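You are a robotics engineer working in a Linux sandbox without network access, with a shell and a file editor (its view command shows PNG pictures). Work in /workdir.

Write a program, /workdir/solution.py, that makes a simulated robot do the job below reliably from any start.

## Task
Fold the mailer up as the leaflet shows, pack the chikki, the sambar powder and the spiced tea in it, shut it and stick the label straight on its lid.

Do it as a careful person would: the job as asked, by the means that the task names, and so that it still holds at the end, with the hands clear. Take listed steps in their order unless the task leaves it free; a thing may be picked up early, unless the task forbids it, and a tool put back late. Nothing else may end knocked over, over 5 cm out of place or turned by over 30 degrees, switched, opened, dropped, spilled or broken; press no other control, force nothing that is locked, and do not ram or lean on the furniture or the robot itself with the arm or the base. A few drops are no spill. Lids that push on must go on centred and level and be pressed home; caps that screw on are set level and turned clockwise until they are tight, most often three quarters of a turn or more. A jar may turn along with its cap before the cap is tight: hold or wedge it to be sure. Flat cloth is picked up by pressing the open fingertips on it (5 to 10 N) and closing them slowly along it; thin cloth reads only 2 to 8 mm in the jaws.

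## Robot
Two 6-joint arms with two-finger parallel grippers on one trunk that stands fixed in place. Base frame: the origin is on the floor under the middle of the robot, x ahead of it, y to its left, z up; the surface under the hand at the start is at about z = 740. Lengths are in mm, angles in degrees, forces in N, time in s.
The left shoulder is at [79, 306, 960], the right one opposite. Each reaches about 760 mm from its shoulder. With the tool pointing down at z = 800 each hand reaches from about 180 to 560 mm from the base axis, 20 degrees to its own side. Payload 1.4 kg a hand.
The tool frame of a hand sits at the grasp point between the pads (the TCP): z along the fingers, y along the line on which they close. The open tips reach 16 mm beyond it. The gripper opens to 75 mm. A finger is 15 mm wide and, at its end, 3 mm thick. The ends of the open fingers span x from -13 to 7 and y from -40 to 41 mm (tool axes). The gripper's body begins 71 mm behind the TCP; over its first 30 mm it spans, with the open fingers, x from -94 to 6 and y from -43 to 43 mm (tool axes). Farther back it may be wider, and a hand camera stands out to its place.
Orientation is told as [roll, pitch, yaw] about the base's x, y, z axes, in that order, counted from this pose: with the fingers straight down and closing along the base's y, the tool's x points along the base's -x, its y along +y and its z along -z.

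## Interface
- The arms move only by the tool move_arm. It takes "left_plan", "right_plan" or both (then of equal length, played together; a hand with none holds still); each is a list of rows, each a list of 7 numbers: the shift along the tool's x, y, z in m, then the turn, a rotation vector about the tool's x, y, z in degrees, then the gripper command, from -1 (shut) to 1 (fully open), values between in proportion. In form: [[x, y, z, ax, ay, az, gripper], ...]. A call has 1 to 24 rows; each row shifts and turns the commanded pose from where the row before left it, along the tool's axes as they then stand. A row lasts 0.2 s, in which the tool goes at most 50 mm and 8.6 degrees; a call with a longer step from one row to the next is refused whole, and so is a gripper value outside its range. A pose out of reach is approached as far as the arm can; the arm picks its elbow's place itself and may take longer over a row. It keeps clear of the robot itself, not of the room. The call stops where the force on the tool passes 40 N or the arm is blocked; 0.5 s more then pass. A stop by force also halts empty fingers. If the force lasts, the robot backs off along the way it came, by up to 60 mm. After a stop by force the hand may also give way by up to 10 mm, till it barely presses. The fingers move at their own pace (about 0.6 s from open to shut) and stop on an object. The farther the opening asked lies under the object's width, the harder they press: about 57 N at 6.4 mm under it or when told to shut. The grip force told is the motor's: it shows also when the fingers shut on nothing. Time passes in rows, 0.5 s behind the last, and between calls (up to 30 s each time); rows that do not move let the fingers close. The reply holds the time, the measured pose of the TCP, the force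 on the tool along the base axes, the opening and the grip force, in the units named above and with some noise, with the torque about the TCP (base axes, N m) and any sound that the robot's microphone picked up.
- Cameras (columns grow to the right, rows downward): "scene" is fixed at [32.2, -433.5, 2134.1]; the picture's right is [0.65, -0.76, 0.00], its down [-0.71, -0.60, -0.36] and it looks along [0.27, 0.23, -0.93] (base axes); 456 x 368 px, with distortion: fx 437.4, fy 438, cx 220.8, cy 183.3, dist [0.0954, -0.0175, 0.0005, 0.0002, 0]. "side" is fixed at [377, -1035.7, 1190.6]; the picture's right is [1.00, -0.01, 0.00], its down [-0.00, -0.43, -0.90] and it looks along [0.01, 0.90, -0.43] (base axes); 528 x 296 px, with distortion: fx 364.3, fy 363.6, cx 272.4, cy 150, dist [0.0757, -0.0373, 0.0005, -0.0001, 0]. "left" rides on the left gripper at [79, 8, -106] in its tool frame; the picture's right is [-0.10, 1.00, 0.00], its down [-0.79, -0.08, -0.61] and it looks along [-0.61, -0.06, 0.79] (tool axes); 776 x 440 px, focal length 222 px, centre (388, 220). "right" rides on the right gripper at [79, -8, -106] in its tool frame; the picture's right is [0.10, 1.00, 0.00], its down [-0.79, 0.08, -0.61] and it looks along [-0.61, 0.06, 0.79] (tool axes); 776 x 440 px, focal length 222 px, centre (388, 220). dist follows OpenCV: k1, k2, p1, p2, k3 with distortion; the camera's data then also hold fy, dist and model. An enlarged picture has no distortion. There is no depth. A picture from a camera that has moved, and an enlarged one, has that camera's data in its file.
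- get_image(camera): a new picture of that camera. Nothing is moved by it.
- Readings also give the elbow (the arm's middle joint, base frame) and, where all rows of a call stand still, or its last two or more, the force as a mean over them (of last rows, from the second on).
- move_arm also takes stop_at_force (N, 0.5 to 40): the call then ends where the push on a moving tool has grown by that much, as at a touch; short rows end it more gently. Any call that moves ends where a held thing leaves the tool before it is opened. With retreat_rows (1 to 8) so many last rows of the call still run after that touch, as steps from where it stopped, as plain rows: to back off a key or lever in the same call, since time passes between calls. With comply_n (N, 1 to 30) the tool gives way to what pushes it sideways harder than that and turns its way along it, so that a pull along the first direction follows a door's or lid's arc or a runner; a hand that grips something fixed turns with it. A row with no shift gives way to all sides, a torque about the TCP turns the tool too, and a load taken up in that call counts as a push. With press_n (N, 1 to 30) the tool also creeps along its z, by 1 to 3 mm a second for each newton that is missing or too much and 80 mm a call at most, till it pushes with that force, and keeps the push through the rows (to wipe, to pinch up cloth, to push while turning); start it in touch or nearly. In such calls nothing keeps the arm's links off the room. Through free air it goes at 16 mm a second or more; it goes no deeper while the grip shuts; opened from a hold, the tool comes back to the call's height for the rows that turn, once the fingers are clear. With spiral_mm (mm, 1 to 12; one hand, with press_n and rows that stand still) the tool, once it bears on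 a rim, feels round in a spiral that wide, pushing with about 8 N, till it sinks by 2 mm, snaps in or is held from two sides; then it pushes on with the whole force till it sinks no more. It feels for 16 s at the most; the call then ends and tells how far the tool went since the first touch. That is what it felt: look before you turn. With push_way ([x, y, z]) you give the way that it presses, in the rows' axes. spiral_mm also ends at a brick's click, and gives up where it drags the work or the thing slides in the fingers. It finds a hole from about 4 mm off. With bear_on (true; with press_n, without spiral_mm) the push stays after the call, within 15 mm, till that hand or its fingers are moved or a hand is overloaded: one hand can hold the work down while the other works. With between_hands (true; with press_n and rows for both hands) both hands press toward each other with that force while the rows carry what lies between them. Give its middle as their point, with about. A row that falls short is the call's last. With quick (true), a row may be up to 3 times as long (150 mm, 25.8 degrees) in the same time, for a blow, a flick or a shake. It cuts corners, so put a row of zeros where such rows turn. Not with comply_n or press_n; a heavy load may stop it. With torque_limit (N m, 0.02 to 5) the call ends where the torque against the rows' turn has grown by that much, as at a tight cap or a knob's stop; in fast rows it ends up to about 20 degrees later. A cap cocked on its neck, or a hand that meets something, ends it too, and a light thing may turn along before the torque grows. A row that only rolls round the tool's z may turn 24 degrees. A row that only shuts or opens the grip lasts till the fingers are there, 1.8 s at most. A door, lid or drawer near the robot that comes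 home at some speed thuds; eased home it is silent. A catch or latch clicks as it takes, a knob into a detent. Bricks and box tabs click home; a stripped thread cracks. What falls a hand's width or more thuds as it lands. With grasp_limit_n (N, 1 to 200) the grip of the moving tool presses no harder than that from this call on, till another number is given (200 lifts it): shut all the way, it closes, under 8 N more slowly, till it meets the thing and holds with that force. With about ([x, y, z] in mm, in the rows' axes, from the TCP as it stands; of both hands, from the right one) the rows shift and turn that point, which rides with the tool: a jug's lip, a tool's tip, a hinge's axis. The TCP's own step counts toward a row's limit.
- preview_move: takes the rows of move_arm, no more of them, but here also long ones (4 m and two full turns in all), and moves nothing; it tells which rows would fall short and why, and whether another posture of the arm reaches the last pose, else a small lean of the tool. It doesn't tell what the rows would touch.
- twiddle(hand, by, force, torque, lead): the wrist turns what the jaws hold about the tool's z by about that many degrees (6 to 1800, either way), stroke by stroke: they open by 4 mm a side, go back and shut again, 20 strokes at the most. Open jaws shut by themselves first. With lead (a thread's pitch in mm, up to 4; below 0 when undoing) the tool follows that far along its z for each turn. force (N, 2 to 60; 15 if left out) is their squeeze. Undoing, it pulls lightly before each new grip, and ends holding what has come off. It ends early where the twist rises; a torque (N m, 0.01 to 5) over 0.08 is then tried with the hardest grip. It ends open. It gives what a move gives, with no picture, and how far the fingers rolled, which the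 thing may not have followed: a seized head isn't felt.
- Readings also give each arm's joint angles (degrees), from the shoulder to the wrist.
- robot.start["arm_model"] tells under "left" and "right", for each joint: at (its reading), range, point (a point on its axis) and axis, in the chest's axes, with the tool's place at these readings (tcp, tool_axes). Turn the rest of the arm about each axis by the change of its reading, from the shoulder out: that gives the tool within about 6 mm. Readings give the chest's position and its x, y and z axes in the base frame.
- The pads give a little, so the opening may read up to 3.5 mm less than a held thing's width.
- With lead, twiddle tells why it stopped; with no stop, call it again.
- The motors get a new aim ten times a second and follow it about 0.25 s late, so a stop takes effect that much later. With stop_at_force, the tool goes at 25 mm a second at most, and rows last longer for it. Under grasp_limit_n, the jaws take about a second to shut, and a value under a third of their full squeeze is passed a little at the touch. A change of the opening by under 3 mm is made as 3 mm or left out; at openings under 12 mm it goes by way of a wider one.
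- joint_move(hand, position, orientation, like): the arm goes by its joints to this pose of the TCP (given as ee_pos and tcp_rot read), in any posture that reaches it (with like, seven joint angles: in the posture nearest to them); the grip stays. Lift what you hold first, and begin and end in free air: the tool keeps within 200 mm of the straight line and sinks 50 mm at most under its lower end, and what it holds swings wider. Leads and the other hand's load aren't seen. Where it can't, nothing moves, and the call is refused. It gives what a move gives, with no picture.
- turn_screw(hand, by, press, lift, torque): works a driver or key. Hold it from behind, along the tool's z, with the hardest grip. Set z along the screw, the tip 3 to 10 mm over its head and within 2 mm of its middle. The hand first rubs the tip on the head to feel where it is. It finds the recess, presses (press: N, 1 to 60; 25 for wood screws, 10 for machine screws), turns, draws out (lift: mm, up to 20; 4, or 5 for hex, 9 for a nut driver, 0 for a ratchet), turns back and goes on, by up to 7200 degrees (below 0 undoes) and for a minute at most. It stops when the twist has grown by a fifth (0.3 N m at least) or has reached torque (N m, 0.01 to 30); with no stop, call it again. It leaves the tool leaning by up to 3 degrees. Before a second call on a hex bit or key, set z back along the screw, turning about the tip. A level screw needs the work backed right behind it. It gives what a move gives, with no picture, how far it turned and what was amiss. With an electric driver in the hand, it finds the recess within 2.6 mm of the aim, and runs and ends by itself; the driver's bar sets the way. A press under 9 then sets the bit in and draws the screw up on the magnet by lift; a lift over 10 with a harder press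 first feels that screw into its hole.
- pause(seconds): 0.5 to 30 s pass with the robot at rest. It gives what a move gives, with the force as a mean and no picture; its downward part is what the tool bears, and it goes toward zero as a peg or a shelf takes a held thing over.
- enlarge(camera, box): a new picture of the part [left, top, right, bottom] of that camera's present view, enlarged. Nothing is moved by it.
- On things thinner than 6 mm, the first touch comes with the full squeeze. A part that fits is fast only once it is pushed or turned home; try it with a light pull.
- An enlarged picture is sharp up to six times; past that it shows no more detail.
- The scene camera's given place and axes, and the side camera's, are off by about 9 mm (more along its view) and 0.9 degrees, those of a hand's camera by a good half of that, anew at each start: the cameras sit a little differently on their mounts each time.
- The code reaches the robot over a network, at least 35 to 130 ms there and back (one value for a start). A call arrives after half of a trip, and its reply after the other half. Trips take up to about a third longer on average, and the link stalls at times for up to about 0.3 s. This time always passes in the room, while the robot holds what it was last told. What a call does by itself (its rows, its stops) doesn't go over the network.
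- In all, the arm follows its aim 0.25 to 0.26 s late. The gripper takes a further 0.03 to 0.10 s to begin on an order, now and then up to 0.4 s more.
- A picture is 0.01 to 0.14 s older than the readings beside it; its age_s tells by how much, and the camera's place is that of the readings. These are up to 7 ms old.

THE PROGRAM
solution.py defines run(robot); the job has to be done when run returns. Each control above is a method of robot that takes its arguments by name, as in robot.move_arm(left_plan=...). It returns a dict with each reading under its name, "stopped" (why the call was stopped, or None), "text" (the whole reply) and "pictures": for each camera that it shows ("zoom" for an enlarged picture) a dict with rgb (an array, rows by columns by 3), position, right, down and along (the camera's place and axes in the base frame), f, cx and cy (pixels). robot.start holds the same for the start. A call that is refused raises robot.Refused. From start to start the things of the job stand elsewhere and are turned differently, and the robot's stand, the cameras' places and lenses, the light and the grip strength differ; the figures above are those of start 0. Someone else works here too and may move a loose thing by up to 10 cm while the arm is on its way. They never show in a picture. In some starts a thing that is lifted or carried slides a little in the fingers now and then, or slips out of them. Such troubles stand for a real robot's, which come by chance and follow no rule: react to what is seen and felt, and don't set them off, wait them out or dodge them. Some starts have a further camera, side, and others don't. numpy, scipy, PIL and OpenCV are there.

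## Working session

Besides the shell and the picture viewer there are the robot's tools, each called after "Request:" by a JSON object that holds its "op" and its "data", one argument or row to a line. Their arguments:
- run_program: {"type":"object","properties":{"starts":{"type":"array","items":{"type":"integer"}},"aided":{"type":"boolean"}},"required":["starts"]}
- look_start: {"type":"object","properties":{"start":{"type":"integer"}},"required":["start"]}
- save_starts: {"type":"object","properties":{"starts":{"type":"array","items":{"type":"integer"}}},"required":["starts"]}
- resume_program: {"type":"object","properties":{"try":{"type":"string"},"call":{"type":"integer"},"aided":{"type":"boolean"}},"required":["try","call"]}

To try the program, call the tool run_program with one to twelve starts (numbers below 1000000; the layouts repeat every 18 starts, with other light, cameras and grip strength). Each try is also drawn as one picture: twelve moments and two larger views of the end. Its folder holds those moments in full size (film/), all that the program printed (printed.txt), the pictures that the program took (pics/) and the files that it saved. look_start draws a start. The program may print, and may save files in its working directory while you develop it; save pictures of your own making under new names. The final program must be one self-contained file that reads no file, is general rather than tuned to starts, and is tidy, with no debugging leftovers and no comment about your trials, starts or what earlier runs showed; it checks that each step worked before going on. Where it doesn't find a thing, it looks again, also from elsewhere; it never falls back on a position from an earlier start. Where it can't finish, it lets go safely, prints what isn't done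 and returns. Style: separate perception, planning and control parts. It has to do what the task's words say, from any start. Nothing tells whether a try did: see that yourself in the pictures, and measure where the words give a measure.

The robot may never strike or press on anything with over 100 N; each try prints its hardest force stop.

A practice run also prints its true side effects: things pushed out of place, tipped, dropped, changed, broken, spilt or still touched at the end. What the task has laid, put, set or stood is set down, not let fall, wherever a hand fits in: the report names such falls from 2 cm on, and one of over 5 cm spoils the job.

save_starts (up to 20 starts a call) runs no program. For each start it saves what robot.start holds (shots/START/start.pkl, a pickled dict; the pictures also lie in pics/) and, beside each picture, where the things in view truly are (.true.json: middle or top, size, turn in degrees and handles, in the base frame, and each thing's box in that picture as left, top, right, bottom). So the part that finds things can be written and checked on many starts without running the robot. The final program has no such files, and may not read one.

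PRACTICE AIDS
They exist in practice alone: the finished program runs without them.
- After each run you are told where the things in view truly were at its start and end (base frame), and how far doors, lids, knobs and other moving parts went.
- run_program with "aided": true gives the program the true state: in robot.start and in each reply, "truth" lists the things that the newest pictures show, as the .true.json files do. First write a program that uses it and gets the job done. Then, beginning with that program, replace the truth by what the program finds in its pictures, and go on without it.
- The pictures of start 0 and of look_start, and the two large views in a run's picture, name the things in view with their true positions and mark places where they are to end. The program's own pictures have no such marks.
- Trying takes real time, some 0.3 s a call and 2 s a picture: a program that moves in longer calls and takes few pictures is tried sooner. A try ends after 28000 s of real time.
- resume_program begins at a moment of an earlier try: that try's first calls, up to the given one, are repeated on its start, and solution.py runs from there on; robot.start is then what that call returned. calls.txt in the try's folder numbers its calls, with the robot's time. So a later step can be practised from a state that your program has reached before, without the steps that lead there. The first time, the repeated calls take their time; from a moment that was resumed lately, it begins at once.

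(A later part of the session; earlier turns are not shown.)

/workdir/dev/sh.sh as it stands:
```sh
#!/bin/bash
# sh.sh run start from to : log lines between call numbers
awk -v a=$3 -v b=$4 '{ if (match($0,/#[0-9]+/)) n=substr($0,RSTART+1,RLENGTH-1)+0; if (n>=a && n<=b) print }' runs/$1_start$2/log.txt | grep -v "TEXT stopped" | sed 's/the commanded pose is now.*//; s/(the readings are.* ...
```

```bash
cd /workdir; cat parts/60_things.py parts/46_layout.py
```

```text
# ============================================================================
# Control: finding things, moving cartons, and bringing the mailer to its place
# ============================================================================

def survey(crew):
    """Finds the mailer and the other things, from further views as long as one is missing."""
    scene, shots, missing = crew.scene, [], ["mailer"]
    for view in VIEWS:
        new = crew.overview(*view)
        if "mailer" in missing and not scene.seek_mailer(new, np.r_[-180:180:4], 350):
            continue
        for shot in new if shots else ():
            scene.fit(shot)
        shots += new
        missing = scene.find_things(shots, CARTONS) if len(shots) > 2 else ["things"]
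        if not missing:
            break
    require(not missing, "not found: " + ", ".join(missing))
    for hand in crew.hands:
        calibrate(crew, hand)
    scene.find_things(shots, CARTONS)
    scene.surveyed = True


def calibrate(crew, hand):
    """Looks at the blank from several postures, from which the arm's own errors come out."""
    foot, shots = hand.linkage.foot * (1, 1, 0), []
    toward = crew.frame[:3, 3] * (1, 1, 0) - foot
    spot = foot + unit(toward) * min(np.linalg.norm(toward), 420) + EZ * crew.frame[2, 3]
    for height, pitch, lean, turn in ((55, 0, 0, 0), (80, 0, -25, -90), (80, -25, 15, -30)):
        rotation = (rot(EZ * (heading(toward) + 45 * hand.sign)) @ rot(EY * pitch) @ rot(EX * lean * hand.sign)
                    @ rot(EZ * turn * hand.sign))
        crew.swing(hand, crew.local(Aim(spot + EZ * height, rotation @ FINGERS_DOWN, 75)))
        crew.scene.look(hand)
        shots.append(crew.scene.shot)
    crew.scene.learn_fingertips(hand, shots)
    crew.park(hand)


def seek_carton(crew, name):
    """Finds a carton that has been dropped or moved."""
    for view in VIEWS:
        if crew.scene.find_carton([shot.colours() for shot in crew.overview(*view)], name, tumbled=True):
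            return
    raise Unfinished(f"finding the {name}")


def plan_carry(crew, name, choices):
    """How to take a carton to the first of some choices that there is room for, or else to the one with most.

    A choice is a function that gives, for a hand, the poses in the mailer's frame where it may set the carton down.
    """
    block, found = crew.scene.cartons[name], []
    for targets in choices:
        ways = [Carry(hand, crew.angles, block.size, crew.local(block.frame), targets(hand)) for hand in crew.hands]
        found.append(best_of(ways, crew.frame, crew.scene.neighbours(name)))
        if found[-1][0] > 0.35:
            break
    ease, carry = max(found, key=first)
    require(ease > -0.5, "no hand reaches it")
    return carry


def spare_targets(crew, name, free):
    """The choice of setting a carton down where the table is free."""
    scene = crew.scene
    return lambda hand: [crew.local(spot) for spot in spare_spots(scene.ground, free, hand, scene.blocks(but=name))]


def pick_up(crew, name, choices):
    scene = crew.scene
    for _ in range(3):
        block, carry = scene.cartons[name], plan_carry(crew, name, choices)
        hand = carry.hand
        crew.release(crew.other(hand))
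        crew.make_way(crew.other(hand), carry.sweep(crew.frame))
        crew.swing(hand, carry.take(carry.source, 55).but(gap=75))
        scene.look(hand)
        if not scene.sharpen_carton(name):
            seek_carton(crew, name)
        elif remoteness(block.frame, scene.cartons[name].frame) < 40:
            break
    else:
        raise Trouble("it keeps moving")
    source = crew.local(scene.cartons[name].frame)
    crew.go(hand, carry.take(source, 28), gain=0.8)
    crew.go(hand, carry.take(source), gain=0.5, step=15)
    del scene.cartons[name]
    crew.grip(hand, carry.take(source).but(gap=0), block.size[1] - 8, rows=6, grasp_limit_n=28)
    hand.load, crew.carry = carry.load(), carry
    crew.go(hand, *[carry.take(source, up).but(gap=0) for up in (10, 60)])


def set_down(crew):
    carry, hand, in_box = crew.carry, crew.carry.hand, within_box(crew.carry.target)
    crew.swing(hand, carry.put(0, 95 if in_box else 55))
    if in_box:
        crew.look(hand)
        crew.go(hand, carry.put(0, 70), gain=0.8)
    require(hand.gap > carry.size[1] - 8, "it has slipped out")
    crew.go(hand, carry.put(0, 28), gain=0.8, step=20)
    crew.go(hand, carry.put(0), step=8, may_stop=True)
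    hand.load, free = None, crew.here(hand).but(gap=hand.gap + 6)
    crew.go(hand, *[free] * 4, free.backed(18), step=8, may_stop=True)
    crew.go(hand, free.backed(30), free.but(gap=free.gap - 10).backed(60), free.backed(100), grasp_limit_n=200)


def move_carton(crew, name, *choices):
    """Carries a carton to a target, from wherever it is now, and sees where it has come to lie."""
    scene = crew.scene
    try:
        if crew.carry is None:
            if name not in scene.cartons:
                return seek_carton(crew, name)
            pick_up(crew, name, choices)
        hand, target = crew.carry.hand, crew.carry.target
        set_down(crew)
    finally:
        if crew.carry and (crew.carry.hand.load is None or crew.carry.hand.gap < crew.carry.size[1] - 8):
            crew.carry.hand.load = crew.carry = None
    scene.expect({}, 0)
    scene.look(hand)
    if not scene.find_carton([scene.shot.colours()], name, (crew.frame @ target)[:3, 3]):
        seek_carton(crew, name)


def clear_ground(crew, frames, balls):
    """Moves aside the cartons that lie where the mailer is to go, or the arms."""
    scene, ground = crew.scene, crew.scene.ground
    free = needed_ground(ground, frames, crew.angles, np.concatenate([balls, crew.needed]))
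    for name in [name for name in CARTONS if name not in {*scene.packed, *crew.immovable}]:
        def clear():
            block = scene.cartons.get(name)
            return block and free[tuple(ground.cell(apply(block.frame, CORNERS * block.size)).T)].min() > 0

        crew.ensure(f"moving the {name} aside", clear, lambda: move_carton(crew, name, spare_targets(crew, name, free)),
                    4, lambda: crew.carry is None)
        if not clear():
            crew.immovable.add(name)


def shove(crew, nudges):
    """Both hands push the flat blank along by its notches."""
    move = nudges[0].move
    for nudge_ in nudges:
        crew.swing(nudge_.hand, nudge_.aim(0, 16, 50))
    before = crew.frame.copy()
    for hand in crew.hands:
        crew.look(hand)
    require(remoteness(before, crew.frame) < 25, "the mailer has moved")
    for each in nudges:
        crew.go(each.hand, each.aim(0, 16, 10), gain=0.8)
    crew.together({each.hand: [each.aim(0, 16), each.aim(0, 16).pressing(3)] for each in nudges}, step=10)
    parts, ways = np.linspace(0, 1, 2 + int(remoteness(np.eye(4), move) / 10)), {}
    for each in nudges:
        aims = [each.aim(0, 16)] + [each.aim(part) for part in parts]
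        ahead = [unit(b.place - a.place + 1e-6) for a, b in zip(aims, aims[1:])]
        ways[each.hand] = [aim.but(push=1.5 * way - 3 * EZ) for aim, way in zip(aims, ahead + ahead[-1:])]
    try:
        crew.together(ways)
        crew.together({each.hand: [each.aim(1, 0, 2), each.aim(1, 4, 12), each.aim(1, 4, 70)] for each in nudges})
    finally:
        crew.scene.place_mailer(crew.frame @ move, 12, 4)
    for hand in crew.hands:
        crew.look(hand)


def drag(crew, grip, goal):
    """One hand pulls the mailer along by a wall."""
    hand, base = grip.hand, crew.angles["base"]
    crew.engage(grip)
    crew.park(crew.other(hand), np.concatenate([grip.sweep(crew.frame), grip.sweep(goal)]), [goal])
    crew.take_hold(grip, 1)
    aim, move = crew.here(hand).pressing(1), crew.local(goal)
    for parts in (np.linspace(0, 1, 6)[1:], [1]):
        crew.go(hand, *[aim.into(blend(np.eye(4), move, part)) for part in parts], step=15, gain=vec(0.8, 0.8, 0))
    crew.scene.place_mailer(goal, 6, 2)
    crew.release(hand)
    crew.scene.expect({name: crew.before[name] for name in ("base", "front")}, 3 + abs(base) / 4)
    crew.look(hand)


def bring_nearer(crew):
    """Gets the mailer nearer to its place, in the way that its present shape allows."""
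    scene, goal = crew.scene, crew.place
    way = [blend(crew.frame, goal, part) for part in np.linspace(0, 1, 6)]
    if crew.angles["front"] < 60:
        nudges = plan_shove(crew.hands, crew.frame, goal, scene.ground, scene.fixed())
        require(nudges, "there is no way to shove it")
        way += [crew.frame @ blend(np.eye(4), nudges[0].move, part) for part in (0.5, 1)]
        before = crew.frame.copy()
        clear_ground(crew, way, np.concatenate([each.sweep(crew.frame) for each in nudges]))
        require(remoteness(before, crew.frame) < 25, "the mailer has moved")
        shove(crew, nudges)
    else:
        grips = [WallGrip(hand, crew.angles) for hand in crew.hands if rolled(crew.angles, -hand.sign)]
        grips = grips or [Straddle(hand, crew.angles) for hand in crew.hands]
        grip = max(grips, key=lambda each: min(each.choose(frame, scene.fixed()) for frame in (goal, crew.frame)))
        clear_ground(crew, way, grip.sweep(crew.frame))
        drag(crew, grip, goal)


def move_for(crew, steps, bearable):
    """Brings the mailer to where some steps have room, and clears the cartons out of their way."""
    scene = crew.scene
    crew.place = choose_place(steps, crew.frame.copy(), crew.angles, scene.ground, scene.fixed(), crew.depth, bearable)
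    sweeps = [best_of(each, crew.place, scene.fixed())[1].sweep(crew.place) for each in steps]
    crew.needed = np.concatenate(sweeps + [crew.needed] * (len(steps) == 1))
    crew.ensure("bringing the mailer within reach", lambda: remoteness(crew.frame, crew.place) < 22,
                lambda: bring_nearer(crew), 4, lambda: True)
    clear_ground(crew, [crew.frame], crew.needed)


def make_room(crew, *manoeuvres):
    """Of manoeuvres with the same end, the one with most room, once the mailer lies where there is enough."""
    move_for(crew, [manoeuvres], 0.45)
    return best_of(manoeuvres, crew.frame, crew.scene.blocks())[1]


# ============================================================================
# Planning: where on the table the work is done, and how things get there
# ============================================================================

AHEAD = pose((370, 0, 0), rot(EZ * -90))  # square before the robot, where most steps have room
FLAT = dict.fromkeys(NAMES, 0.0)
STARTED = {**FLAT, "front": 13, ("inner", 1): 14, ("inner", -1): 14}
FRONT_UP = {**STARTED, "front": 84, "back": 16, "lid": -16}
WALLS_UP = {**FLAT, **dict.fromkeys(walls(1) + walls(-1) + ["back"], 90)}
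LID_UP = {**WALLS_UP, "lid": 3}
WINGS_IN = {**LID_UP, ("wing", 1): 90, ("wing", -1): 90}


def foresee_front_and_back(left, right):
    """The steps that fold these walls, each as the manoeuvres that can do it, with the mailer as it will then be."""
    levers = [[Lever(hand, FLAT, name) for hand in (left, right)] for name in ("front", "back", ("inner", 1), ("inner", -1))]
    return [[LiftBack(left, FRONT_UP), LiftBack(right, FRONT_UP)], [PushOver(right, STARTED)],
            [Straddle(left, FRONT_UP), Straddle(right, FRONT_UP)], *levers]


def foresee_sides(left, right, angles):
    """Likewise the steps that fold the ears and the side walls, from these angles on."""
    found, folded = [], {**angles, **dict.fromkeys(ears(1) + ears(-1), 80)}
    for hand in (left, right):
        side = -hand.sign
        found += [EarFold(hand, dict(angles), name) for name in ears(side)]
        found += [Scoop(hand, folded), Roll(hand, {**folded, **strip_shape(side, 52, 16, 14)})]
    return [[each] for each in found + [EarGrip(left, folded, ("back ear", -1))]]


def foresee_lid(left, right, angles):
    """Likewise the steps that close the lid."""
    found = [Shut(right, {**WINGS_IN, "flap": 66}), LidFold(right, WINGS_IN, "flap")]
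    for hand in (left, right):
        wing = "wing", -hand.sign
        found += [WingRoll(hand, {**LID_UP, wing: 62}), LidFold(hand, LID_UP, wing)]
    return [[LidRaise(left, dict(angles)), LidRaise(right, dict(angles))]] + [[each] for each in found]


def rim_points(frame, angles):
    """Points along the edges of the mailer's panels."""
    frames = (frame @ all_placed(angles))[BLANK.panel[::4]]
    return np.einsum("nij,nj->ni", frames[:, :3, :3], BLANK.points[::4]) + frames[:, :3, 3]


def elbow_room(frame, angles, blocks):
    """How far the mailer is from the nearest block."""
    points = np.maximum(rim_points(frame, angles), (-np.inf, -np.inf, frame[2, 3] + 40))
    return min(block.distance(points).min() for block in blocks)


def remoteness(a, b):
    """About how far the mailer's parts go between two poses."""
    change = difference(a, b)
    return np.hypot(np.linalg.norm(change[:2]), 2.6 * change[5])


def choose_place(steps, frame, angles, ground, blocks, depth, bearable):
    """The pose at which these steps have most room; the present one if that is worse by no more than is bearable.

    depth: how far behind the table's edge the middle of the base is to lie.
    """
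    def hardship(candidate, limit=np.inf):
        total = (max(depth - ground.inside(apply(candidate, [(-98, 0, 0), (98, 0, 0)])).min(), 0) / 25) ** 2
        total += (max(15 - elbow_room(candidate, angles, blocks), 0) / 15) ** 2
        total += remoteness(frame, candidate) / 1500 + remoteness(AHEAD, candidate) / 500
        for manoeuvres in steps:
            if total < limit:
                total += max(1 - best_of(manoeuvres, candidate, blocks)[0], 0) ** 2
        return total

    def placed_at(place):
        return pose((*place[:2], frame[2, 3]), rot(EZ * place[2]))

    best, least = vec(*frame[:2, 3], heading(frame[:, 0])), hardship(frame)
    present = least
    if present < bearable + remoteness(AHEAD, frame) / 1000:
        return frame
    for place in itertools.product((350, 390), (20, -40, 80, 140), (-90, -75)):
        total = hardship(placed_at(place), least)
        if total < least:
            best, least = vec(*place), total
    for size in (30, 30, 15, 15):
        for way in np.vstack([np.diag((1, 1, 0.3)), -np.diag((1, 1, 0.3))]):
            total = hardship(placed_at(best + way * size), least)
            if total < least:
                best, least = best + way * size, total
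    return frame if present < least + bearable else placed_at(best)


# Corners in the flat blank's outline: where a fingertip sits in each, and the ways it can push there
NOTCHES = [(vec(s * 156, e * 65.5, 0), np.array([(-s, 0, 0), (0, -e, 0)])) for s in SIDES for e in SIDES]
NOTCHES += [(vec(s * 88.5, 236.5, 0), np.array([(-s, 0, 0), (-0.33 * s, -0.94, 0)])) for s in SIDES]
NOTCHES += [(vec(s * 112, 126, 0), np.array([(-0.57 * s, 0.82, 0), (-0.08 * s, -1, 0)])) for s in SIDES]
NOTCHES += [(vec(0, -116, 0), np.array([(0.7, 0.7, 0), (-0.7, 0.7, 0)]))]


class Nudge(Manoeuvre):
    """A fingertip in a notch of the flat blank, which it pushes along through a move."""

    touched, working = ["table"] + NAMES, 14

    def __init__(self, hand, notch, move):
        super().__init__(hand, FLAT)
        (self.spot, self.ways), self.move = notch, move

    def variants(self):
        return STANCES

    def cost(self):
        return 1.5 * (1 + self.variant[2, 2])

    def place(self, part, back=0):
        return apply(blend(np.eye(4), self.move, part), self.spot - unit(self.ways.sum(0)) * back)

    def aim(self, part, back=0, up=0):
        return touch(self.place(part, back) + EZ * up, self.variant)

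    def stages(self):
        return [(Aim(place + EZ * 4, self.variant, 0, (0, 0, 14)), {}) for place in self.places]

    def tabulate(self):
        self.places = [self.place(0, 16), self.place(0.5), self.place(1)]
        return super().tabulate()


def can_push(notches, move):
    """Whether fingertips in these notches can overcome the blank's friction all through a move."""
    def wrenches(points, forces):
        return np.c_[forces[:, :2], np.cross(points, forces)[:, 2] / 150]

    pushes = np.vstack([wrenches(spot, ways @ rot(EZ * slip)) for spot, ways in notches for slip in (-6, 6)])
    change = difference(np.eye(4), move)
    for part in (0, 1):
        sliding = change[:3] @ rot(change[3:] * part) + np.cross(np.radians(change[3:]), BLANK.inside)
        forces, missing = nnls(pushes.T, wrenches(BLANK.inside, units(sliding)).mean(0))
        if missing > 0.02 or forces.sum() > 2.5:
            return False
    return True


def plan_shove(hands, frame, goal, ground, blocks):
    """The two hands' parts in the shove that gets the flat blank nearest to a goal; None if there is none."""
    shifts = [(0, 0, 0)] + [vec(cosd(way), sind(way), 0) * far for far in (25, 55) for way in range(0, 360, 45)]
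    ends = [shifted(blend(frame, goal, part), shift) for part in (1, 0.75, 0.55, 0.4, 0.25) for shift in shifts]
    wanted = min(elbow_room(frame, FLAT, blocks) - 1, elbow_room(goal, FLAT, blocks) - 1, 10)
    for end in sorted(ends, key=lambda each: remoteness(each, goal)):
        move, way = inverse(frame) @ end, [blend(frame, end, part) for part in (0, 0.25, 0.5, 0.75, 1)]
        if (abs(heading(move[:, 0])) > 62 or remoteness(end, goal) > 0.9 * remoteness(frame, goal)
                or min(elbow_room(each, FLAT, blocks) for each in way) < wanted):
            continue
        usable = [index for index, (spot, _) in enumerate(NOTCHES)
                  if min(ground.inside(apply(each, spot)) for each in way) > 25]
        pairs = [pair for pair in itertools.permutations(usable, 2) if can_push([NOTCHES[i] for i in pair], move)]
        nudges = {(hand, i): Nudge(hand, NOTCHES[i], move) for pair in pairs for hand, i in zip(hands, pair)}
        eases = {key: nudge.choose(frame, blocks) - nudge.cost() for key, nudge in nudges.items()}
        for pair in sorted(pairs, key=lambda pair: -min(eases[key] for key in zip(hands, pair)))[:4]:
            one, other = (nudges[key] for key in zip(hands, pair))
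            if min(one.choose(frame, blocks), other.choose(frame, blocks, one.sweep(frame))) > 0.45:
                return one, other
    return None


def needed_ground(ground, frames, angles, balls):
    """How far each cell of the table is from what the mailer and the arms need of it near the top."""
    taken = np.zeros(ground.bare.shape, np.uint8)
    low = balls[..., 2] - RADII < ground.level + 38
    spots = [(centre, radius + 10) for centre, radius in zip(balls[low], np.broadcast_to(RADII, low.shape)[low])]
    for frame in frames:
        points = np.vstack([rim_points(frame, angles), apply(frame, BLANK.inside[::3])])
        spots += [(point, 16) for point in points]
    for centre, radius in spots:
        cv2.circle(taken, ground.cell(centre)[::-1].tolist(), int(radius / ground.CELL + 0.5), 1, -1)
    return cv2.distanceTransform(1 - taken, cv2.DIST_L2, 5) * ground.CELL


def spare_spots(ground, free, hand, blocks):
    """Poses for a carton on bare table that isn't needed, where this hand reaches it well."""
    reach = ground.points - hand.linkage.foot * (1, 1, 0)
    room = np.min([free - 12, ground.bare - 12, *(block.distance(ground.points + EZ * 5) - 30 for block in blocks)], 0)
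    comfort = (np.abs(np.linalg.norm(reach[..., :2], axis=-1) - 340) + 0.3 * np.abs(reach[..., 1])
               + 20 * np.maximum(50 - room, 0) + 5 * np.maximum(260 - ground.points[..., 0], 0))
    spots = []
    for _ in range(3):
        cell = np.unravel_index(comfort.argmin(), comfort.shape)
        spots += [pose(ground.points[cell] + EZ, rot(EZ * (heading(reach[cell]) + turn))) for turn in (0, 180)]
        comfort[np.linalg.norm(ground.points - ground.points[cell], axis=-1) < 40] = np.inf
    return spots
```

```bash
cd /workdir; cat parts/38_scene.py parts/42_aims.py
```

```text
# ============================================================================
# Perception: the whole scene, kept up to date by looks
# ============================================================================

class Shot:
    """A picture of a hand's camera, with the arm's posture at the time."""

    def __init__(self, picture, hand):
        self.view, self.hand = View(picture), hand
        self.q = hand.linkage.solve(camera_pose(picture) @ inverse(hand.errors.mount))[0]

    def camera(self):
        return self.hand.errors.true_tcp(self.q) @ self.hand.errors.true_mount()

    def colours(self):
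        return Colours(self.view, self.camera())


class Scene:
    """The mailer's pose and crease angles, the other things, and the arms' own errors."""

    def __init__(self, robot, hands):
        self.robot, self.hands = robot, hands
        self.belief = Belief([hand.errors for hand in hands])
        self.frame, self.angles, self.palettes = np.eye(4), {}, {}
        self.ground = self.feeder = self.leaflet = self.label = None
        self.surveyed, self.label_margin = False, 10
        self.cartons, self.packed = {}, {}  # blocks on the table; blocks in the box, in its frame
        self.doubts = {}  # for each side wall whose tabs weren't heard to click, the shape that it may spring to
        self.place_mailer(pose((400, 40, 740), rot(EZ * -90)), 300, 90)

    def fixed(self):
        """The blocks that stay where they are: the feeder with its label's free end, then the leaflet."""
        if self.feeder is None:
            return []
        size = FEEDER + (4, 34, 4) + self.label_margin * vec(0.6, 1, 0.8)
        return [Block(self.feeder @ pose((0, -15 - self.label_margin / 2, 0)), size)] + [self.leaflet] * bool(self.leaflet)

    def blocks(self, but=None):
        return self.fixed() + [block for name, block in self.cartons.items() if name != but]

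    def neighbours(self, name):
        """The blocks round a carton, with the room under the label's free end left open."""
        label = Block(self.feeder @ LABEL_ON_FEEDER @ pose((0, 0, -8)), LABEL + (14, 14, 16))
        return [Block(self.feeder, FEEDER + 4), label] + self.blocks(but=name)[1:]

    def publish(self):
        self.frame[:] = self.belief.frame
        self.angles.update(self.belief.angles)
        for hand in self.hands:
            hand.rebase()

    def place_mailer(self, frame, shift, turn):
        self.belief.assume([0, 1, 3], [*frame[:2, 3], heading(frame[:, 0])], [shift, shift, turn])
        self.publish()

    def expect(self, angles, spread, shift=2.0):
        """Takes in what a manoeuvre should have done, and that it may have shifted the mailer."""
        for name, angle in angles.items():
            self.belief.expect(name, angle, spread)
        self.belief.loosen(shift, shift / 2.5)
        self.publish()

    def lock(self, angles):
        for name, angle in angles.items():
            self.belief.lock(name, angle)
        self.publish()

    def expect_lid(self, back, slope, others):
        """Takes in what a hand that holds the lid tells: roughly the back wall's angle, better the lid's own slope."""
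        belief, indices = self.belief, [self.belief.index(name) for name in ("back", "lid")]
        belief.assume(indices, [back, slope - back], [8, 10])
        belief.observe(lambda: vec(belief.values[indices].sum()), vec(slope), 3.0, indices)
        self.expect(others, 4, 1.5)

    def snap(self, hand):
        shot = Shot(self.robot.get_image(camera=hand.name)["pictures"][hand.name], hand)
        view, hand.q = shot.view, shot.q
        self.belief.new_posture(hand.errors, shot.q)
        into_view = inverse(shot.camera())
        for each in self.hands:
            view.hide(apply(into_view, each.balls()), RADII)
        if hand in self.palettes:
            view.table, view.card = self.palettes[hand]
        else:
            seen = apply(into_view, np.mgrid[300:600:8, -450:450:8, 740:741].reshape(3, -1).T)
            view.learn_table(view.at(view.project(seen[view.shows(seen)])))
        return shot

    # ---- the mailer

    def trial(self, shot, start, prepare, rounds=8, scatter=None):
        """A fit from a changed belief: its evidence, its quality, its number of edge points, and its state."""
        belief = self.belief
        belief.values[:], belief.covariance = start[0], start[1].copy()
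        prepare()
        fit = Fit(belief, shot.view, shot.hand.errors, shot.camera)
        fit.learn_card()
        if scatter is not None:
            fit.scatter(scatter)
        fit.refine(1 if scatter is None else 0.6, rounds)
        matches = fit.sketch().matches()
        fit.accept()
        return ((matches - 0.4).sum(), matches.sum() / (len(matches) + 5), len(matches),
                (belief.values.copy(), belief.covariance))

    def fit(self, shot, guesses=()):
        """Fits the mailer to a shot; tells whether it was found, or None if too little of it should show.

        guesses: other crease angles that a manoeuvre may have left, if it failed.
        """
        belief, chance = self.belief, np.random.default_rng(0)
        start = belief.values.copy(), belief.covariance.copy()

        def suppose(guess):
            for name, angle in guess.items():
                belief.expect(name, angle, 8)

        def loosen():
            local = belief.part[shot.hand.errors][Errors.LOCAL]
            belief.loosen(5, 1.5, 6)
            belief.covariance[local, local] += vec(0.5, 0.5, 0.5, 2, 2, 2) ** 2

        def seek():
            place = Fit(belief, shot.view, shot.hand.errors, shot.camera).locate(belief.values[3] + np.r_[-36:37:4], 130)
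            belief.assume([0, 1, 3], place, [12, 12, 4])

        _, quality, count, state = best = self.trial(shot, start, lambda: None)
        if guesses:
            other = max((self.trial(shot, start, lambda: suppose(guess)) for guess in guesses), key=first)
            _, quality, count, state = other if other[0] > best[0] + 4 and other[1] > best[1] + 0.01 else best
        for index, prepare in enumerate([loosen, seek] + [loosen] * 6):
            if quality > (0.55 if index else 0.68) or count < 30:
                break
            _, better, points, found = self.trial(shot, start, prepare, 14, chance if index > 1 else None)
            if better - 0.12 > quality and points > count / 2:
                quality, state = better - 0.12, found
        belief.values[:], belief.covariance = state if quality > 0.38 else start
        self.publish()
        self.quality, self.points = quality, count
        return None if count < 60 and quality <= 0.38 else bool(quality > 0.38)

    def seek_mailer(self, shots, yaws, reach):
        """Finds the mailer anew in shots from above; tells whether it did."""
        belief = self.belief
        start = belief.values.copy(), belief.covariance.copy()
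        for lead in shots:
            belief.values[:], belief.covariance = start[0], start[1].copy()
            place = Fit(belief, lead.view, lead.hand.errors, lead.camera).locate(yaws, reach)
            belief.assume([0, 1, 3], place, [25, 25, 5])
            if all(self.fit(shot) for shot in sorted(shots, key=lambda shot: shot is not lead)):
                for shot in shots:
                    self.palettes.setdefault(shot.hand, (shot.view.table, shot.view.card))
                return True
        belief.values[:], belief.covariance = start
        self.publish()
        return False

    def look(self, hand, guesses=()):
        """Brings all up to date from a hand's camera; tells as fit does."""
        self.shot = shot = self.snap(hand)
        self.belief.loosen(0.3, 0.1, 1.2)
        both = [{**self.doubts[1], **self.doubts[-1], "back": 72}] if len(self.doubts) > 1 else []
        found = self.fit(shot, [*guesses, *self.doubts.values(), *both])
        if self.ground is not None:
            self.watch_things(shot.colours())
        return found

    def learn_fingertips(self, hand, shots):
        """Sets a camera's place on its hand right by where the open fingertips show."""
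        view, tips = shots[0].view, [(5.7, side * 39.5, 16) for side in SIDES]

        def pixels():
            return view.project(apply(inverse(hand.errors.true_mount()), tips)).ravel()

        seen = find_fingertips([shot.view for shot in shots], pixels().reshape(2, 2)).ravel()
        off = (seen - pixels()).reshape(2, 2)
        if np.abs(off[0] - off[1]).max() < 9:
            self.belief.observe(pixels, seen, 0.7, self.belief.part[hand.errors][Errors.MOUNT])
            self.publish()

    # ---- the other things

    def find_things(self, shots, names):
        """Maps the table, and finds the feeder, the leaflet and these cartons; tells what it didn't find."""
        sights, missing = [shot.colours() for shot in shots], []
        self.ground = Ground(sights, self.frame[2, 3])
        self.feeder, share = self.ground.feeder(sights)
        self.leaflet = self.ground.leaflet(sights, (self.feeder @ LABEL_ON_FEEDER)[:3, 3])
        for name in names:
            if not self.find_carton(sights, name):
                missing.append(name)
        return missing if share > 0.2 else missing + ["label"]

    def find_carton(self, sights, name, near=None, tumbled=False):
        block, share = self.ground.carton(sights, name, near, tumbled)
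        if share > 0.22:
            self.cartons[name] = block
        return share > 0.22

    def watch_things(self, sight):
        """Seeks each thing anew where bare table shows in its place."""
        def gone(block):
            spots = apply(block.frame, (CORNERS * (0.5, 0.5, 0) + EZ * 0.7) * block.size)
            return sight.at(spots, sight.like["table"]).mean() > 0.4

        for name, block in list(self.cartons.items()):
            if gone(block):
                self.find_carton([sight], name, block.frame[:3, 3])
        if gone(Block(self.feeder, FEEDER)):
            frame, share = self.ground.feeder([sight], self.feeder[:3, 3])
            self.feeder = frame if share > 0.35 else self.feeder

    def sharpen_carton(self, name):
        """Fits a carton to the last shot, which is from near by; tells whether it shows there."""
        sight, block = self.shot.colours(), self.cartons[name]
        frame, _, share = fit_outlines([Outline(sight, sight.evidence(name), block.size)], block.frame, 8, 12)
        if share > 0.3:
            self.cartons[name] = Block(frame, block.size)
        return share > 0.3

    def find_label(self, frame, shift=6, turn=5):
        """The pose of the label, lying flat near this one, in the last shot; and how well it shows."""
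        sight = self.shot.colours()
        found, _, share = fit_outlines([Outline(sight, sight.whiteness(frame), LABEL)], frame, shift, turn)
        return found, share


# ============================================================================
# Planning: aims for a hand, and manoeuvres made of them
# ============================================================================

class Aim:
    """Where a point of the hand is to be, how the tool is turned, how far it is open and how it pushes there."""

    def __init__(self, place, rotation, gap=0.0, on=(0, 0, 16), push=(0, 0, 0)):
        self.on, self.gap, self.push = np.array(on, float), float(gap), np.array(push, float)
        self.place, self.rotation = np.array(place, float), rotation

    @property
    def tcp(self):
        return pose(self.place - self.rotation @ self.on, self.rotation)

    def but(self, **changes):
        return Aim(**{**vars(self), **changes})

    def moved(self, shift):
        return self.but(place=self.place + shift)

    def on_point(self, on):
        """The same pose of the tool, told by another of its points."""
        return self.but(on=on, place=apply(self.tcp, on))

    def backed(self, distance):
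        return self.moved(-self.rotation[:, 2] * distance)

    def pressing(self, force):
        return self.but(push=-EZ * force)

    def into(self, frame):
        """This aim, given in a frame, in the frame's parent."""
        turn = frame[:3, :3]
        return self.but(place=apply(frame, self.place), rotation=turn @ self.rotation, push=turn @ self.push)

    def toward(self, goal, part):
        start = apply(self.tcp, goal.on)
        return Aim(start + (goal.place - start) * part,
                   self.rotation @ rot(turn_of(self.rotation.T @ goal.rotation) * part),
                   self.gap + (goal.gap - self.gap) * part, goal.on, self.push + (goal.push - self.push) * part)


def stance(camera, lean=0, pitch=0):
    """The tool's rotation with its camera toward a heading, its body leaning to +x and its fingers pitched to +y."""
    return rot(EX * pitch) @ rot(EY * lean) @ rot(EZ * (camera - 180)) @ FINGERS_DOWN


def make_stances(tilts):
    """Rotations of the tool, spread evenly over these tilts from straight down."""
    return [rot(vec(cosd(way), sind(way), 0) * tilt) @ rot(EZ * roll) @ FINGERS_DOWN for tilt in tilts
            for way in np.linspace(0, 360, 1 + int(27 * sind(tilt)), endpoint=False) for roll in range(0, 360, 20)]


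STANCES = make_stances((0, 12, 24, 36, 48))


def touch(place, rotation, way=-EZ, gap=0.0):
    """The aim that puts the fingertips' foremost point along a way at a place."""
    local, balls = way @ rotation, hand_balls(gap)[:8]
    weights = np.exp(balls @ local / 1.5)
    middle = weights @ balls / weights.sum()
    return Aim(place, rotation, gap, middle + local * ((balls @ local).max() + 1.8 - middle @ local))


def pinch(name, spot, way, flip, angles, gap=0.0, out=0.0):
    """Fingers on both faces of a panel, at a spot of the flat blank and pointing along a heading there."""
    pointing = vec(cosd(way), sind(way), 0)
    aim = Aim(vec(*spot, CARD / 2) - pointing * out, tool_axes(pointing, EZ * flip), gap)
    return aim.into(placed(name, angles))


def moment(angle, length):
    """The moment, in N mm, with which a crease of this length resists being bent to an angle."""
    return np.sign(angle) * 2.2 * length * np.radians(min(abs(angle), 0.343 * abs(angle) + 7))


def spring_back(angle):
    """The angle at which a crease comes to rest after being held at this one."""
    return 0.635 * (angle - 10.6)


def between(angles, target, parts):
    """Shapes on the way from some crease angles to a target."""
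    return [{name: angles[name] + (angle - angles[name]) * part for name, angle in target.items()} for part in parts]


class Manoeuvre:
    """What one hand does, in the mailer's frame. It has variants, of which the one with most room is chosen."""

    touched, working = (), 30  # what the fingers may meet, and with how many mm of their ends
    leeway, changes = 60, [{}]  # of a hold: how far the hand draws back from it, and the shapes that it lasts through

    def __init__(self, hand, angles):
        """angles: the mailer's crease angles, which looks may keep up to date."""
        self.hand, self.side, self.angles = hand, -hand.sign, angles
        self.variant = self.table = None

    def variants(self):
        raise NotImplementedError

    def stages(self):
        """Telling moments of the present variant: each an aim, and the crease angles that have changed by then."""
        raise NotImplementedError

    def cost(self):
        """How much of its room the present variant is worth less than the best liked."""
        return 0.0

    def tabulate(self):
        variants, costs, groups = list(self.variants()), [], {}
        for index, self.variant in enumerate(variants):
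            costs.append(self.cost())
            for aim, changes in self.stages():
                groups.setdefault((4 * round(aim.gap / 4), *changes.items()), []).append((index, aim.tcp))
        groups = [(gap, {**self.angles, **dict(changes)}, *map(np.array, zip(*rows)))
                  for (gap, *changes), rows in groups.items()]
        return variants, np.array(costs), groups

    def rate(self, frame, blocks, other_arm=None):
        """The variants, their costs and their eases: 1 is ample, under 0.25 may brush, under 0 is out of reach."""
        self.table = variants, costs, groups = self.table or self.tabulate()
        eases, postures = np.full(len(variants), 1.3), []
        for _, _, indices, tcps in groups:
            q, margin = self.hand.errors.reading_for(frame @ tcps)
            np.minimum.at(eases, indices, (margin - 3) / 11)
            postures.append(q)
        for (gap, angles, indices, _), q in zip(groups, postures):
            hopeful = eases[indices] > min(-0.7, eases.max() - 0.01)
            if hopeful.any():
                room = Room(frame, angles, blocks, other_arm, self.touched)
                found = room.eases(arm_balls(self.hand.errors, q[hopeful], gap), self.working)
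                np.minimum.at(eases, indices[hopeful], np.min(list(found.values()), 0))
        return variants, costs, eases

    def choose(self, frame, blocks, other_arm=None):
        """Takes the best variant and tells its ease."""
        variants, costs, eases = self.rate(frame, blocks, other_arm)
        best = (eases - costs * step(eases, 0, 0.5)).argmax()
        self.variant = variants[best]
        return eases[best]

    def sweep(self, frame):
        """The balls of the arm at each stage."""
        return np.array([self.hand.balls_at(aim.into(frame)) for aim, _ in self.stages()])

    def shapes(self):
        """The first, the middle and the last of the shapes that the mailer goes through."""
        changes = [changes for _, changes in self.stages()]
        return [changes[0], changes[len(changes) // 2], changes[-1]]


def roomiest(hand, aims, rooms):
    """The first of some aims at which an arm has ample room, or else the one at which it has most."""
    return max(aims, key=lambda aim: min(45, *(room.gap(hand.balls_at(aim)) for room in rooms)))


def best_of(manoeuvres, frame, blocks):
    """Of manoeuvres with the same end, the ease of the one with most room, and that one."""
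    return max(((each.choose(frame, blocks) - each.cost() / 2, each) for each in manoeuvres), key=first)
```

```bash
cd /workdir; dev/sh.sh 092 35 560 610 | head -50; echo ------; dev/sh.sh 092 24 570 613 | head -70; grep 'things' runs/092_start35/log.txt runs/092_start24/log.txt | cut -c1-420
```

```text
 #560 go L [-95.5 -20. 66.] e [-3.2 -0.4 -4.7] trim [-0.4 2.5 -0.7] F [1. -0.9 14.9] g0.0 
 #562 look R True q0.77/47 d [-1.9 -0.8 0.3] E(358 -1 -97) T(364 -5 -98 t0) 
 #563 go R [-15. 29.1 208.6] e [0. 0.3 -0.7] trim [-0. -0.3 0.6] F [-0.2 1. 0.4] g73.8 
 #564 go R [-15. 13.6 183.3] e [0.1 -1.3 1.6] trim [-0.1 0.3 -0.] F [2.8 -2.4 0.7] g73.8 lid=2 flap=84
 #565 go R [-15. 5.2 168.1] e [1.3 -4.3 -3.8] trim [-0.6 2. 1.5] F [2.4 -2.2 1.4] g52.0 lid=10 flap=103
 #566 go R [-15. -7.5 156.8] e [2.3 -4.4 -5.] trim [-1.5 3.7 3.5] F [-1.7 0.3 3.] g43.2 lid=20 flap=106
 #567 go R [-15. -27.9 138.] e [2.6 -0.5 -0.8] trim [-2.6 3.9 3.8] F [-5.3 3.4 3.6] g46.2 lid=29
 #568 go R [-15. -41.9 113.9] e [1.7 1.8 5.3] trim [-3.3 3.2 1.7] F [0. -0.2 5.7] g50.0 lid=38
 #569 go R [-15. -44.1 93.8] e [1.9 1.3 1.8] trim [-4. 2.7 1.] F [0.9 -1.2 5.2] g54.4 lid=50 flap=114
 #570 go R [-15. -46.5 83.8] e [1.4 2.1 -0.5] trim [-4.6 1.8 1.2] F [1.5 -0.4 5.6] g59.2 lid=56 flap=116
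 #571 go R [-15. -47.8 75.7] e [1.1 3.7 0.8] trim [-5. 0.4 0.8] F [1.1 -1.8 6.7] g60.2 lid=60 flap=119
 #572 go R [-15. -51.1 69.6] e [0.7 5.6 3.] trim [-5.3 -1.9 -0.3] F [0.7 -0.4 6.8] g61.2 back=91 lid=63
 #573 go R [-15. -24.4 80.4] e [3.7 -4.2 -9.3] trim [-7.1 0.2 4.3] F [0.5 2. 1.6] g75.1 lid=87 flap=93
 #574 go R [-15. -36. 65.7] e [3.3 0.3 -2.7] trim [-7.1 0.2 4.3] F [0.6 1.4 9.4] g75.1 lid=91 flap=88
 #576 go R [-15. -36. 135.7] e [-6.6 1.3 6.5] trim [-7.1 0.2 4.3] F [2. -1.5 -1.2] g75.1 
 #577 go L [-119.1 -20.2 103.4] e [-1.8 1.2 1.8] trim [-0.4 2.5 -0.7] F [0. 0.6 -2.2] g0.0 
 #578 look R True q0.85/106 d [3.6 1.7 1.2] E(357 1 -98) T(362 -5 -99 t0) lid=84/91
 -> E(357 1 -98) T(362 -5 -99 t0) front=91/89 back=90/91 lid=84/91 flap=93/88 fe+=90/90 be+=90/90 w+=94/93 o+=89/90 t+=86/87 i+=95/92 fe-=90/90 be-=90/90 w-=95/93 o-=90/90 t-=85/86 i-=95/93
== #578 t1110 cpu128 stick_label
== #578 t1110 cpu128 take_label
 park R
 #582 look L True q0.50/16 d [-2.2 -1.7 -2.7] E(358 -1 -98) T(362 -5 -99 t0) lid=84/91
 label 0.10 (521 -120 143) label T(502 -132 815 y-121 t0)
!!! #582 sticking the label on: the label isn't on its feeder
 park L
 park R
 #585 look L True q0.80/83 d [0.6 -2.6 0.] E(356 -1 -99) T(362 -5 -99 t0) lid=89/91 flap=91/88
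 #586 look R True q0.81/83 d [-2.9 -1.3 0.] E(356 -3 -99) T(362 -5 -99 t0) lid=88/91 flap=91/88
 recovered E(356 -3 -99) T(362 -5 -99 t0) front=91/89 back=90/91 lid=88/91 flap=91/88 fe+=90/90 be+=90/90 w+=94/93 o+=89/90 t+=86/87 i+=95/92 fe-=90/90 be-=90/90 w-=95/93 o-=90/90 t-=85/86 i
== #586 t1129 cpu131 stick_label
== #586 t1129 cpu131 take_label
 park R
 #589 look L True q0.57/16 d [-0.9 -0.8 -1.5] E(356 -4 -99) T(362 -5 -99 t0) 
 label 0.04 (521 -120 143) label T(502 -132 815 y-121 t0)
!!! #589 sticking the label on: the label isn't on its feeder
 park L
 park R
 #592 look L True q0.81/85 d [2. 1.3 0.] E(355 -2 -99) T(362 -5 -99 t0) lid=90/91 flap=91/88
 #593 look R True q0.81/81 d [-1.1 -1.5 -0.1] E(356 -3 -99) T(362 -5 -99 t0) lid=89/91 flap=91/88
 recovered E(356 -3 -99) T(362 -5 -99 t0) front=91/89 back=90/91 lid=89/91 flap=91/88 fe+=90/90 be+=90/90 w+=94/93 o+=89/90 t+=86/87 i+=95/92 fe-=90/90 be-=90/90 w-=95/93 o-=90/90 t-=85/86 i
== #593 t1142 cpu134 stick_label
== #593 t1142 cpu134 take_label
 #595 look L True q0.53/16 d [-0.8 -1. -1.6] E(356 -3 -99) T(362 -5 -99 t0) 
 label 0.05 (521 -120 144) label T(502 -132 815 y-121 t0)
!!! #595 sticking the label on: the label isn't on its feeder
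 park L
 park R
 #598 look L True q0.82/81 d [1.7 1. 0.] E(356 -1 -99) T(362 -5 -99 t0) lid=90/91 flap=90/88
 #599 look R True q0.86/110 d [-1.3 -1.3 0.] E(356 -3 -99) T(362 -5 -99 t0) lid=91/91 flap=90/88
 recovered E(356 -3 -99) T(362 -5 -99 t0) front=91/89 back=90/91 lid=91/91 flap=90/88 fe+=90/90 be+=90/90 w+=94/93 o+=89/90 t+=86/87 i+=95/92 fe-=90/90 be-=90/90 w-=95/93 o-=90/90 t-=85/86 i
------
 #571 look R True q0.72/141 d [0.9 0.4 -1.3] E(344 3 -101) T(343 -3 -103 t0) lid=79/90
 #572 go R [0. -70.6 45.2] e [-5. -13. 12.7] trim [4. 10.4 -10.2] F [5.3 -6. 3.8] g72.7 flap=88 lid=92
 #573 go R [0. -59.5 37.7] e [-5.2 -23.2 28.] trim [6.1 16. -16.] F [-0.6 -10.7 19.4] g73.9 
 #574 go R [0. -56.1 43.4] e [-5.1 -25.7 22.4] trim [8.1 16. -16.] F [2.6 -13.3 22.6] g73.7 
 #575 go R [0. -44.1 93.8] e [15.7 8.6 -26.7] trim [1.9 12.6 -5.3] F [2.1 0.1 -0.6] g54.2 
 #576 go R [0. -46.5 83.8] e [7.5 7.1 -14.9] trim [-1.1 9.8 0.6] F [0.8 0.3 -0.3] g58.8 
 #577 go R [0. -47.8 75.7] e [6.2 5.3 -10.7] trim [-3.6 7.6 4.9] F [4.2 -1.9 0.8] g61.7 
 #578 go R [0. -51.1 69.6] e [3. 3.3 -5.3] trim [-4.8 6.3 7.] F [-0.4 -0.7 1.6] g61.7 
 #579 go R [0. -24.4 80.4] e [10. -9.6 -12.2] trim [-9.8 11.1 13.2] F [-5.7 1.6 -1.3] g72.9 
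 #580 go R [0. -36. 65.7] e [2.1 1.8 -3.9] trim [-9.8 11.1 13.2] F [2.6 -2.5 5.1] g72.9 
 #582 go R [0. -36. 135.7] e [-11.5 9.2 13.1] trim [-9.8 11.1 13.2] F [0.7 -0.5 -1.8] g72.9 
 #583 go L [-123.6 -33.3 97.] e [-1.7 2.1 2.7] trim [-0.4 1.6 1.3] F [0.6 -1.4 -0.7] g0.0 
 #584 look R True q0.86/82 d [-2.3 0.5 0.] E(343 1 -101) T(343 -3 -103 t0) lid=88/92
 park R
 #586 look R True q0.83/81 d [-1.3 1.9 0.4] E(343 1 -101) T(343 -3 -103 t0) lid=89/92
 -> E(343 1 -101) T(343 -3 -103 t0) front=90/89 back=90/91 lid=89/92 flap=92/88 fe+=90/90 be+=90/90 w+=91/91 o+=89/90 t+=86/85 i+=95/94 fe-=90/90 be-=90/90 w-=95/93 o-=89/90 t-=85/89 i-=95/9
== #586 t1144 cpu109 stick_label
== #586 t1144 cpu109 take_label
 park L
 #589 look R None q0.38/10 d [0. 0. 0.] E(343 1 -101) T(343 -3 -103 t0) 
 label 0.63 (422 -297 -81) label T(417 -302 815 y-82 t0)
 #590 go R [282.4 84.9 91.2] e [0.7 -1.7 -0.5] trim [-0.6 1.4 0.4] F [-1.2 -0.3 1.5] g26.5 
 #591 go R [282.7 103.2 74.2] e [-0.7 1. 0.8] trim [0. 0.6 -0.2] F [-0.9 -3.1 2.6] g26.5 
#592 STOP move_arm ['right_plan'] stopped in row 2 (right hand): the force on the tool passed its limit at 40 N 
!!! #592 sticking the label on: stopped in row 2 (right hand): the force on the tool passed its limit at 40 N 
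 #593 go R [279.2 38.6 150.4] e [0.4 0.5 -4.5] trim [0. 0.6 -0.2] F [1.2 1.3 -1.1] g0.2/52 
 park L
 park R
 #596 look L True q0.84/62 d [0.2 -2.7 0.1] E(343 -0 -102) T(343 -3 -103 t0) lid=89/92 flap=92/88
 #597 look R True q0.79/58 d [-0.8 -1.7 0.1] E(343 -1 -102) T(343 -3 -103 t0) lid=89/92 flap=92/88
 recovered E(343 -1 -102) T(343 -3 -103 t0) front=90/89 back=90/91 lid=89/92 flap=92/88 fe+=90/90 be+=90/90 w+=91/91 o+=89/90 t+=86/85 i+=95/95 fe-=90/90 be-=90/90 w-=94/93 o-=89/90 t-=85/89
== #597 t1161 cpu111 stick_label
== #597 t1161 cpu111 take_label
 park L
 #600 look R True q0.44/10 d [0.4 0.2 -0.] E(343 -1 -102) T(343 -3 -103 t0) 
 label 0.10 (443 -293 -80) label T(333 -306 793 y-131 t101)
!!! #600 sticking the label on: the label isn't on its feeder
 park L
 park R
 #603 look L True q0.85/67 d [0.2 -0.5 0.] E(343 -1 -102) T(343 -3 -103 t0) lid=89/92 flap=92/88
 #604 look R True q0.73/23 d [-0.2 -0.1 0.1] E(343 -1 -102) T(343 -3 -103 t0) lid=90/92 flap=92/88
 recovered E(343 -1 -102) T(343 -3 -103 t0) front=90/89 back=90/91 lid=90/92 flap=92/88 fe+=90/90 be+=90/90 w+=91/91 o+=89/90 t+=86/85 i+=95/95 fe-=90/90 be-=90/90 w-=95/93 o-=89/90 t-=85/89
== #604 t1171 cpu113 stick_label
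== #604 t1171 cpu113 take_label
 park L
 #607 look R True q0.44/10 d [0.3 0.1 -0.] E(342 -1 -102) T(343 -3 -103 t0) 
 label 0.27 (443 -299 -81) label T(336 -308 793 y-98 t105)
!!! #607 sticking the label on: the label isn't on its feeder
 park L
 park R
 #610 look L True q0.85/67 d [0.1 -0.1 0.] E(343 -1 -102) T(343 -3 -103 t0) lid=90/92 flap=92/88
 #611 look R True q0.74/39 d [-0.2 0.6 0.1] E(342 -1 -102) T(343 -3 -103 t0) lid=91/92 flap=92/88
 recovered E(342 -1 -102) T(343 -3 -103 t0) front=90/89 back=90/91 lid=91/92 flap=92/88 fe+=90/90 be+=90/90 w+=91/91 o+=89/90 t+=86/85 i+=95/95 fe-=90/90 be-=90/90 w-=95/93 o-=89/90 t-=85/89
!!! #611 Failed: sticking the label on. Not done: stick the label straight on the lid.
 park L
 park R
END #613 t1185 cpu116 E(342 -1 -102) T(343 -3 -103 t0) front=90/89 back=90/91 lid=91/92 flap=92/88 fe+=90/90 be+=90/90 w+=91/91 o+=89/90 t+=86/85 i+=95/95 fe-=90/90 be-=90/90 w-=95/93 o-=89/
runs/092_start35/log.txt:   things sambar(430 473 54) sambar T(441 472 751 y53 t0) chikki(308 -380 -10) chikki T(309 -381 749 y-14 t0) spiced(509 -344 80) spiced T(512 -349 751 y-102 t0) feeder (533 -148 -121) label  T(535 -151 777 y-121 t0) edge (213 0 1) leaflet (756 228 4)
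runs/092_start24/log.txt:   things sambar(278 361 92) sambar T(282 369 751 y-91 t0) chikki(270 -290 -86) chikki T(264 -294 749 y94 t0) spiced(572 -145 -111) spiced T(569 -153 751 y-112 t0) feeder (465 -290 -82) label  T(455 -296 777 y-82 t0) edge (150 0 0) leaflet (728 241 2)
```

```bash
cd /workdir; awk '/^class Stick/,/^def label_presser/' parts/44_manoeuvres.py; grep -n "^class\|^def\|^[A-Z_]* =" parts/44_manoeuvres.py; awk '/^def label_presser/,0' parts/44_manoeuvres.py
```

```text
class Stick(Manoeuvre):
    """Takes the label by its free end, and lays it on the lid from its far end on."""

    touched, working = (("thing", 0), "lid", "front", "flap"), 28

    def __init__(self, hand, angles, source):
        """The feeder is the first of the blocks."""
        super().__init__(hand, angles)
        self.source = source

    def variants(self):
        return itertools.product(range(-60, 76, 15), (15, 25, 35, 45), SIDES)

    def cost(self):
        return abs(self.variant[0]) / 300 + abs(self.variant[1] - 25) / 100

    def grip(self, gap, out=0, up=0):
        """In the label's frame."""
        slant, pitch, flip = self.variant
        spot = vec(np.interp(slant, (-45, 45), (-16, 16)), -33, up)
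        return Aim(spot, rot(EX * -pitch) @ tool_axes((-sind(slant), cosd(slant), 0), EZ * flip), gap).backed(out)

    def load(self):
        """The label droops from the fingers."""
        points = [(x, y, -0.6 * (y + 33)) for x in (-30, 0, 30) for y in (-20, 10, 35)]
        return apply(inverse(self.grip(0).tcp), points)

    def lay(self, up, gap=0, out=0):
        """With the fingers so high, the label's far end meets the lid where it is to lie."""
        short = 78 - np.sqrt(78 ** 2 - up ** 2) + 0.02 * up
        return self.grip(gap, out, up).moved(EY * short).into(LABEL_ON_LID)

    def stages(self):
        return [(self.grip(26, out).into(self.source), {}) for out in (30, 0)] + [(self.lay(up, 2), {}) for up in (58, 12)]

    def low_sweep(self, frame):
        """The balls of the arm while the other hand pins the label."""
        return np.array([self.hand.balls_at(aim.into(frame)) for aim in (self.lay(20), self.lay(12, 12, 25))])


def label_presser(hand, angles, y):
10:def strip(side):
14:def ears(side):
18:def walls(side):
22:class Press(Manoeuvre):
45:class Straddle(Manoeuvre):
65:class EarGrip(Manoeuvre):
92:class WallGrip(Manoeuvre):
120:class Lever(Manoeuvre):
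155:class PushOver(Manoeuvre):
187:class LiftBack(Manoeuvre):
232:class EarFold(EarGrip):
258:def strip_shape(side, outer, rest, lead=0):
263:class Scoop(Manoeuvre):
292:class Roll(Manoeuvre):
349:class LidFold(Manoeuvre):
389:class LidRaise(LidFold):
398:class WingRoll(Manoeuvre):
439:class Shut(Manoeuvre):
489:BERTHS = {"sambar powder": (-54, 10), "chikki": (57, -10), "spiced tea": (3, 0)}  # x in the box, the hand's lean
490:LABEL_ON_LID = pose((10, 0, WALL_TOP))
493:def within_box(frame):
497:def berths(name, size, packed):
509:class Carry(Manoeuvre):
550:class Stick(Manoeuvre):
590:def label_presser(hand, angles, y):
596:def plan_stick(hands, frame, angles, source, blocks):
def label_presser(hand, angles, y):
    stances = [stance(90 + hand.sign * turn, -hand.sign * lean, pitch)
               for turn in (45, 70, 90, 110) for lean in (15, 25, 35) for pitch in (0, -15, -25)]
    return Press(hand, angles, [apply(LABEL_ON_LID, (0, y, 0))], ["lid", "flap"], stances)


def plan_stick(hands, frame, angles, source, blocks):
    """The way of taking the label that has most room, and leaves most for the other hand to pin it."""
    best, most = None, -np.inf
    for hand, other in (hands, hands[::-1]):
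        stick, pin = Stick(hand, angles, source), label_presser(other, angles, 28)
        for stick.variant, cost, ease in zip(*stick.rate(frame, blocks)):
            if min(ease, 0.9) - 2 * cost > most:
                worth = min(ease, 0.9, pin.choose(frame, blocks, stick.low_sweep(frame))) - 2 * cost
                if worth > most:
                    best, most = (stick, stick.variant), worth
    stick, stick.variant = best
    return stick
```

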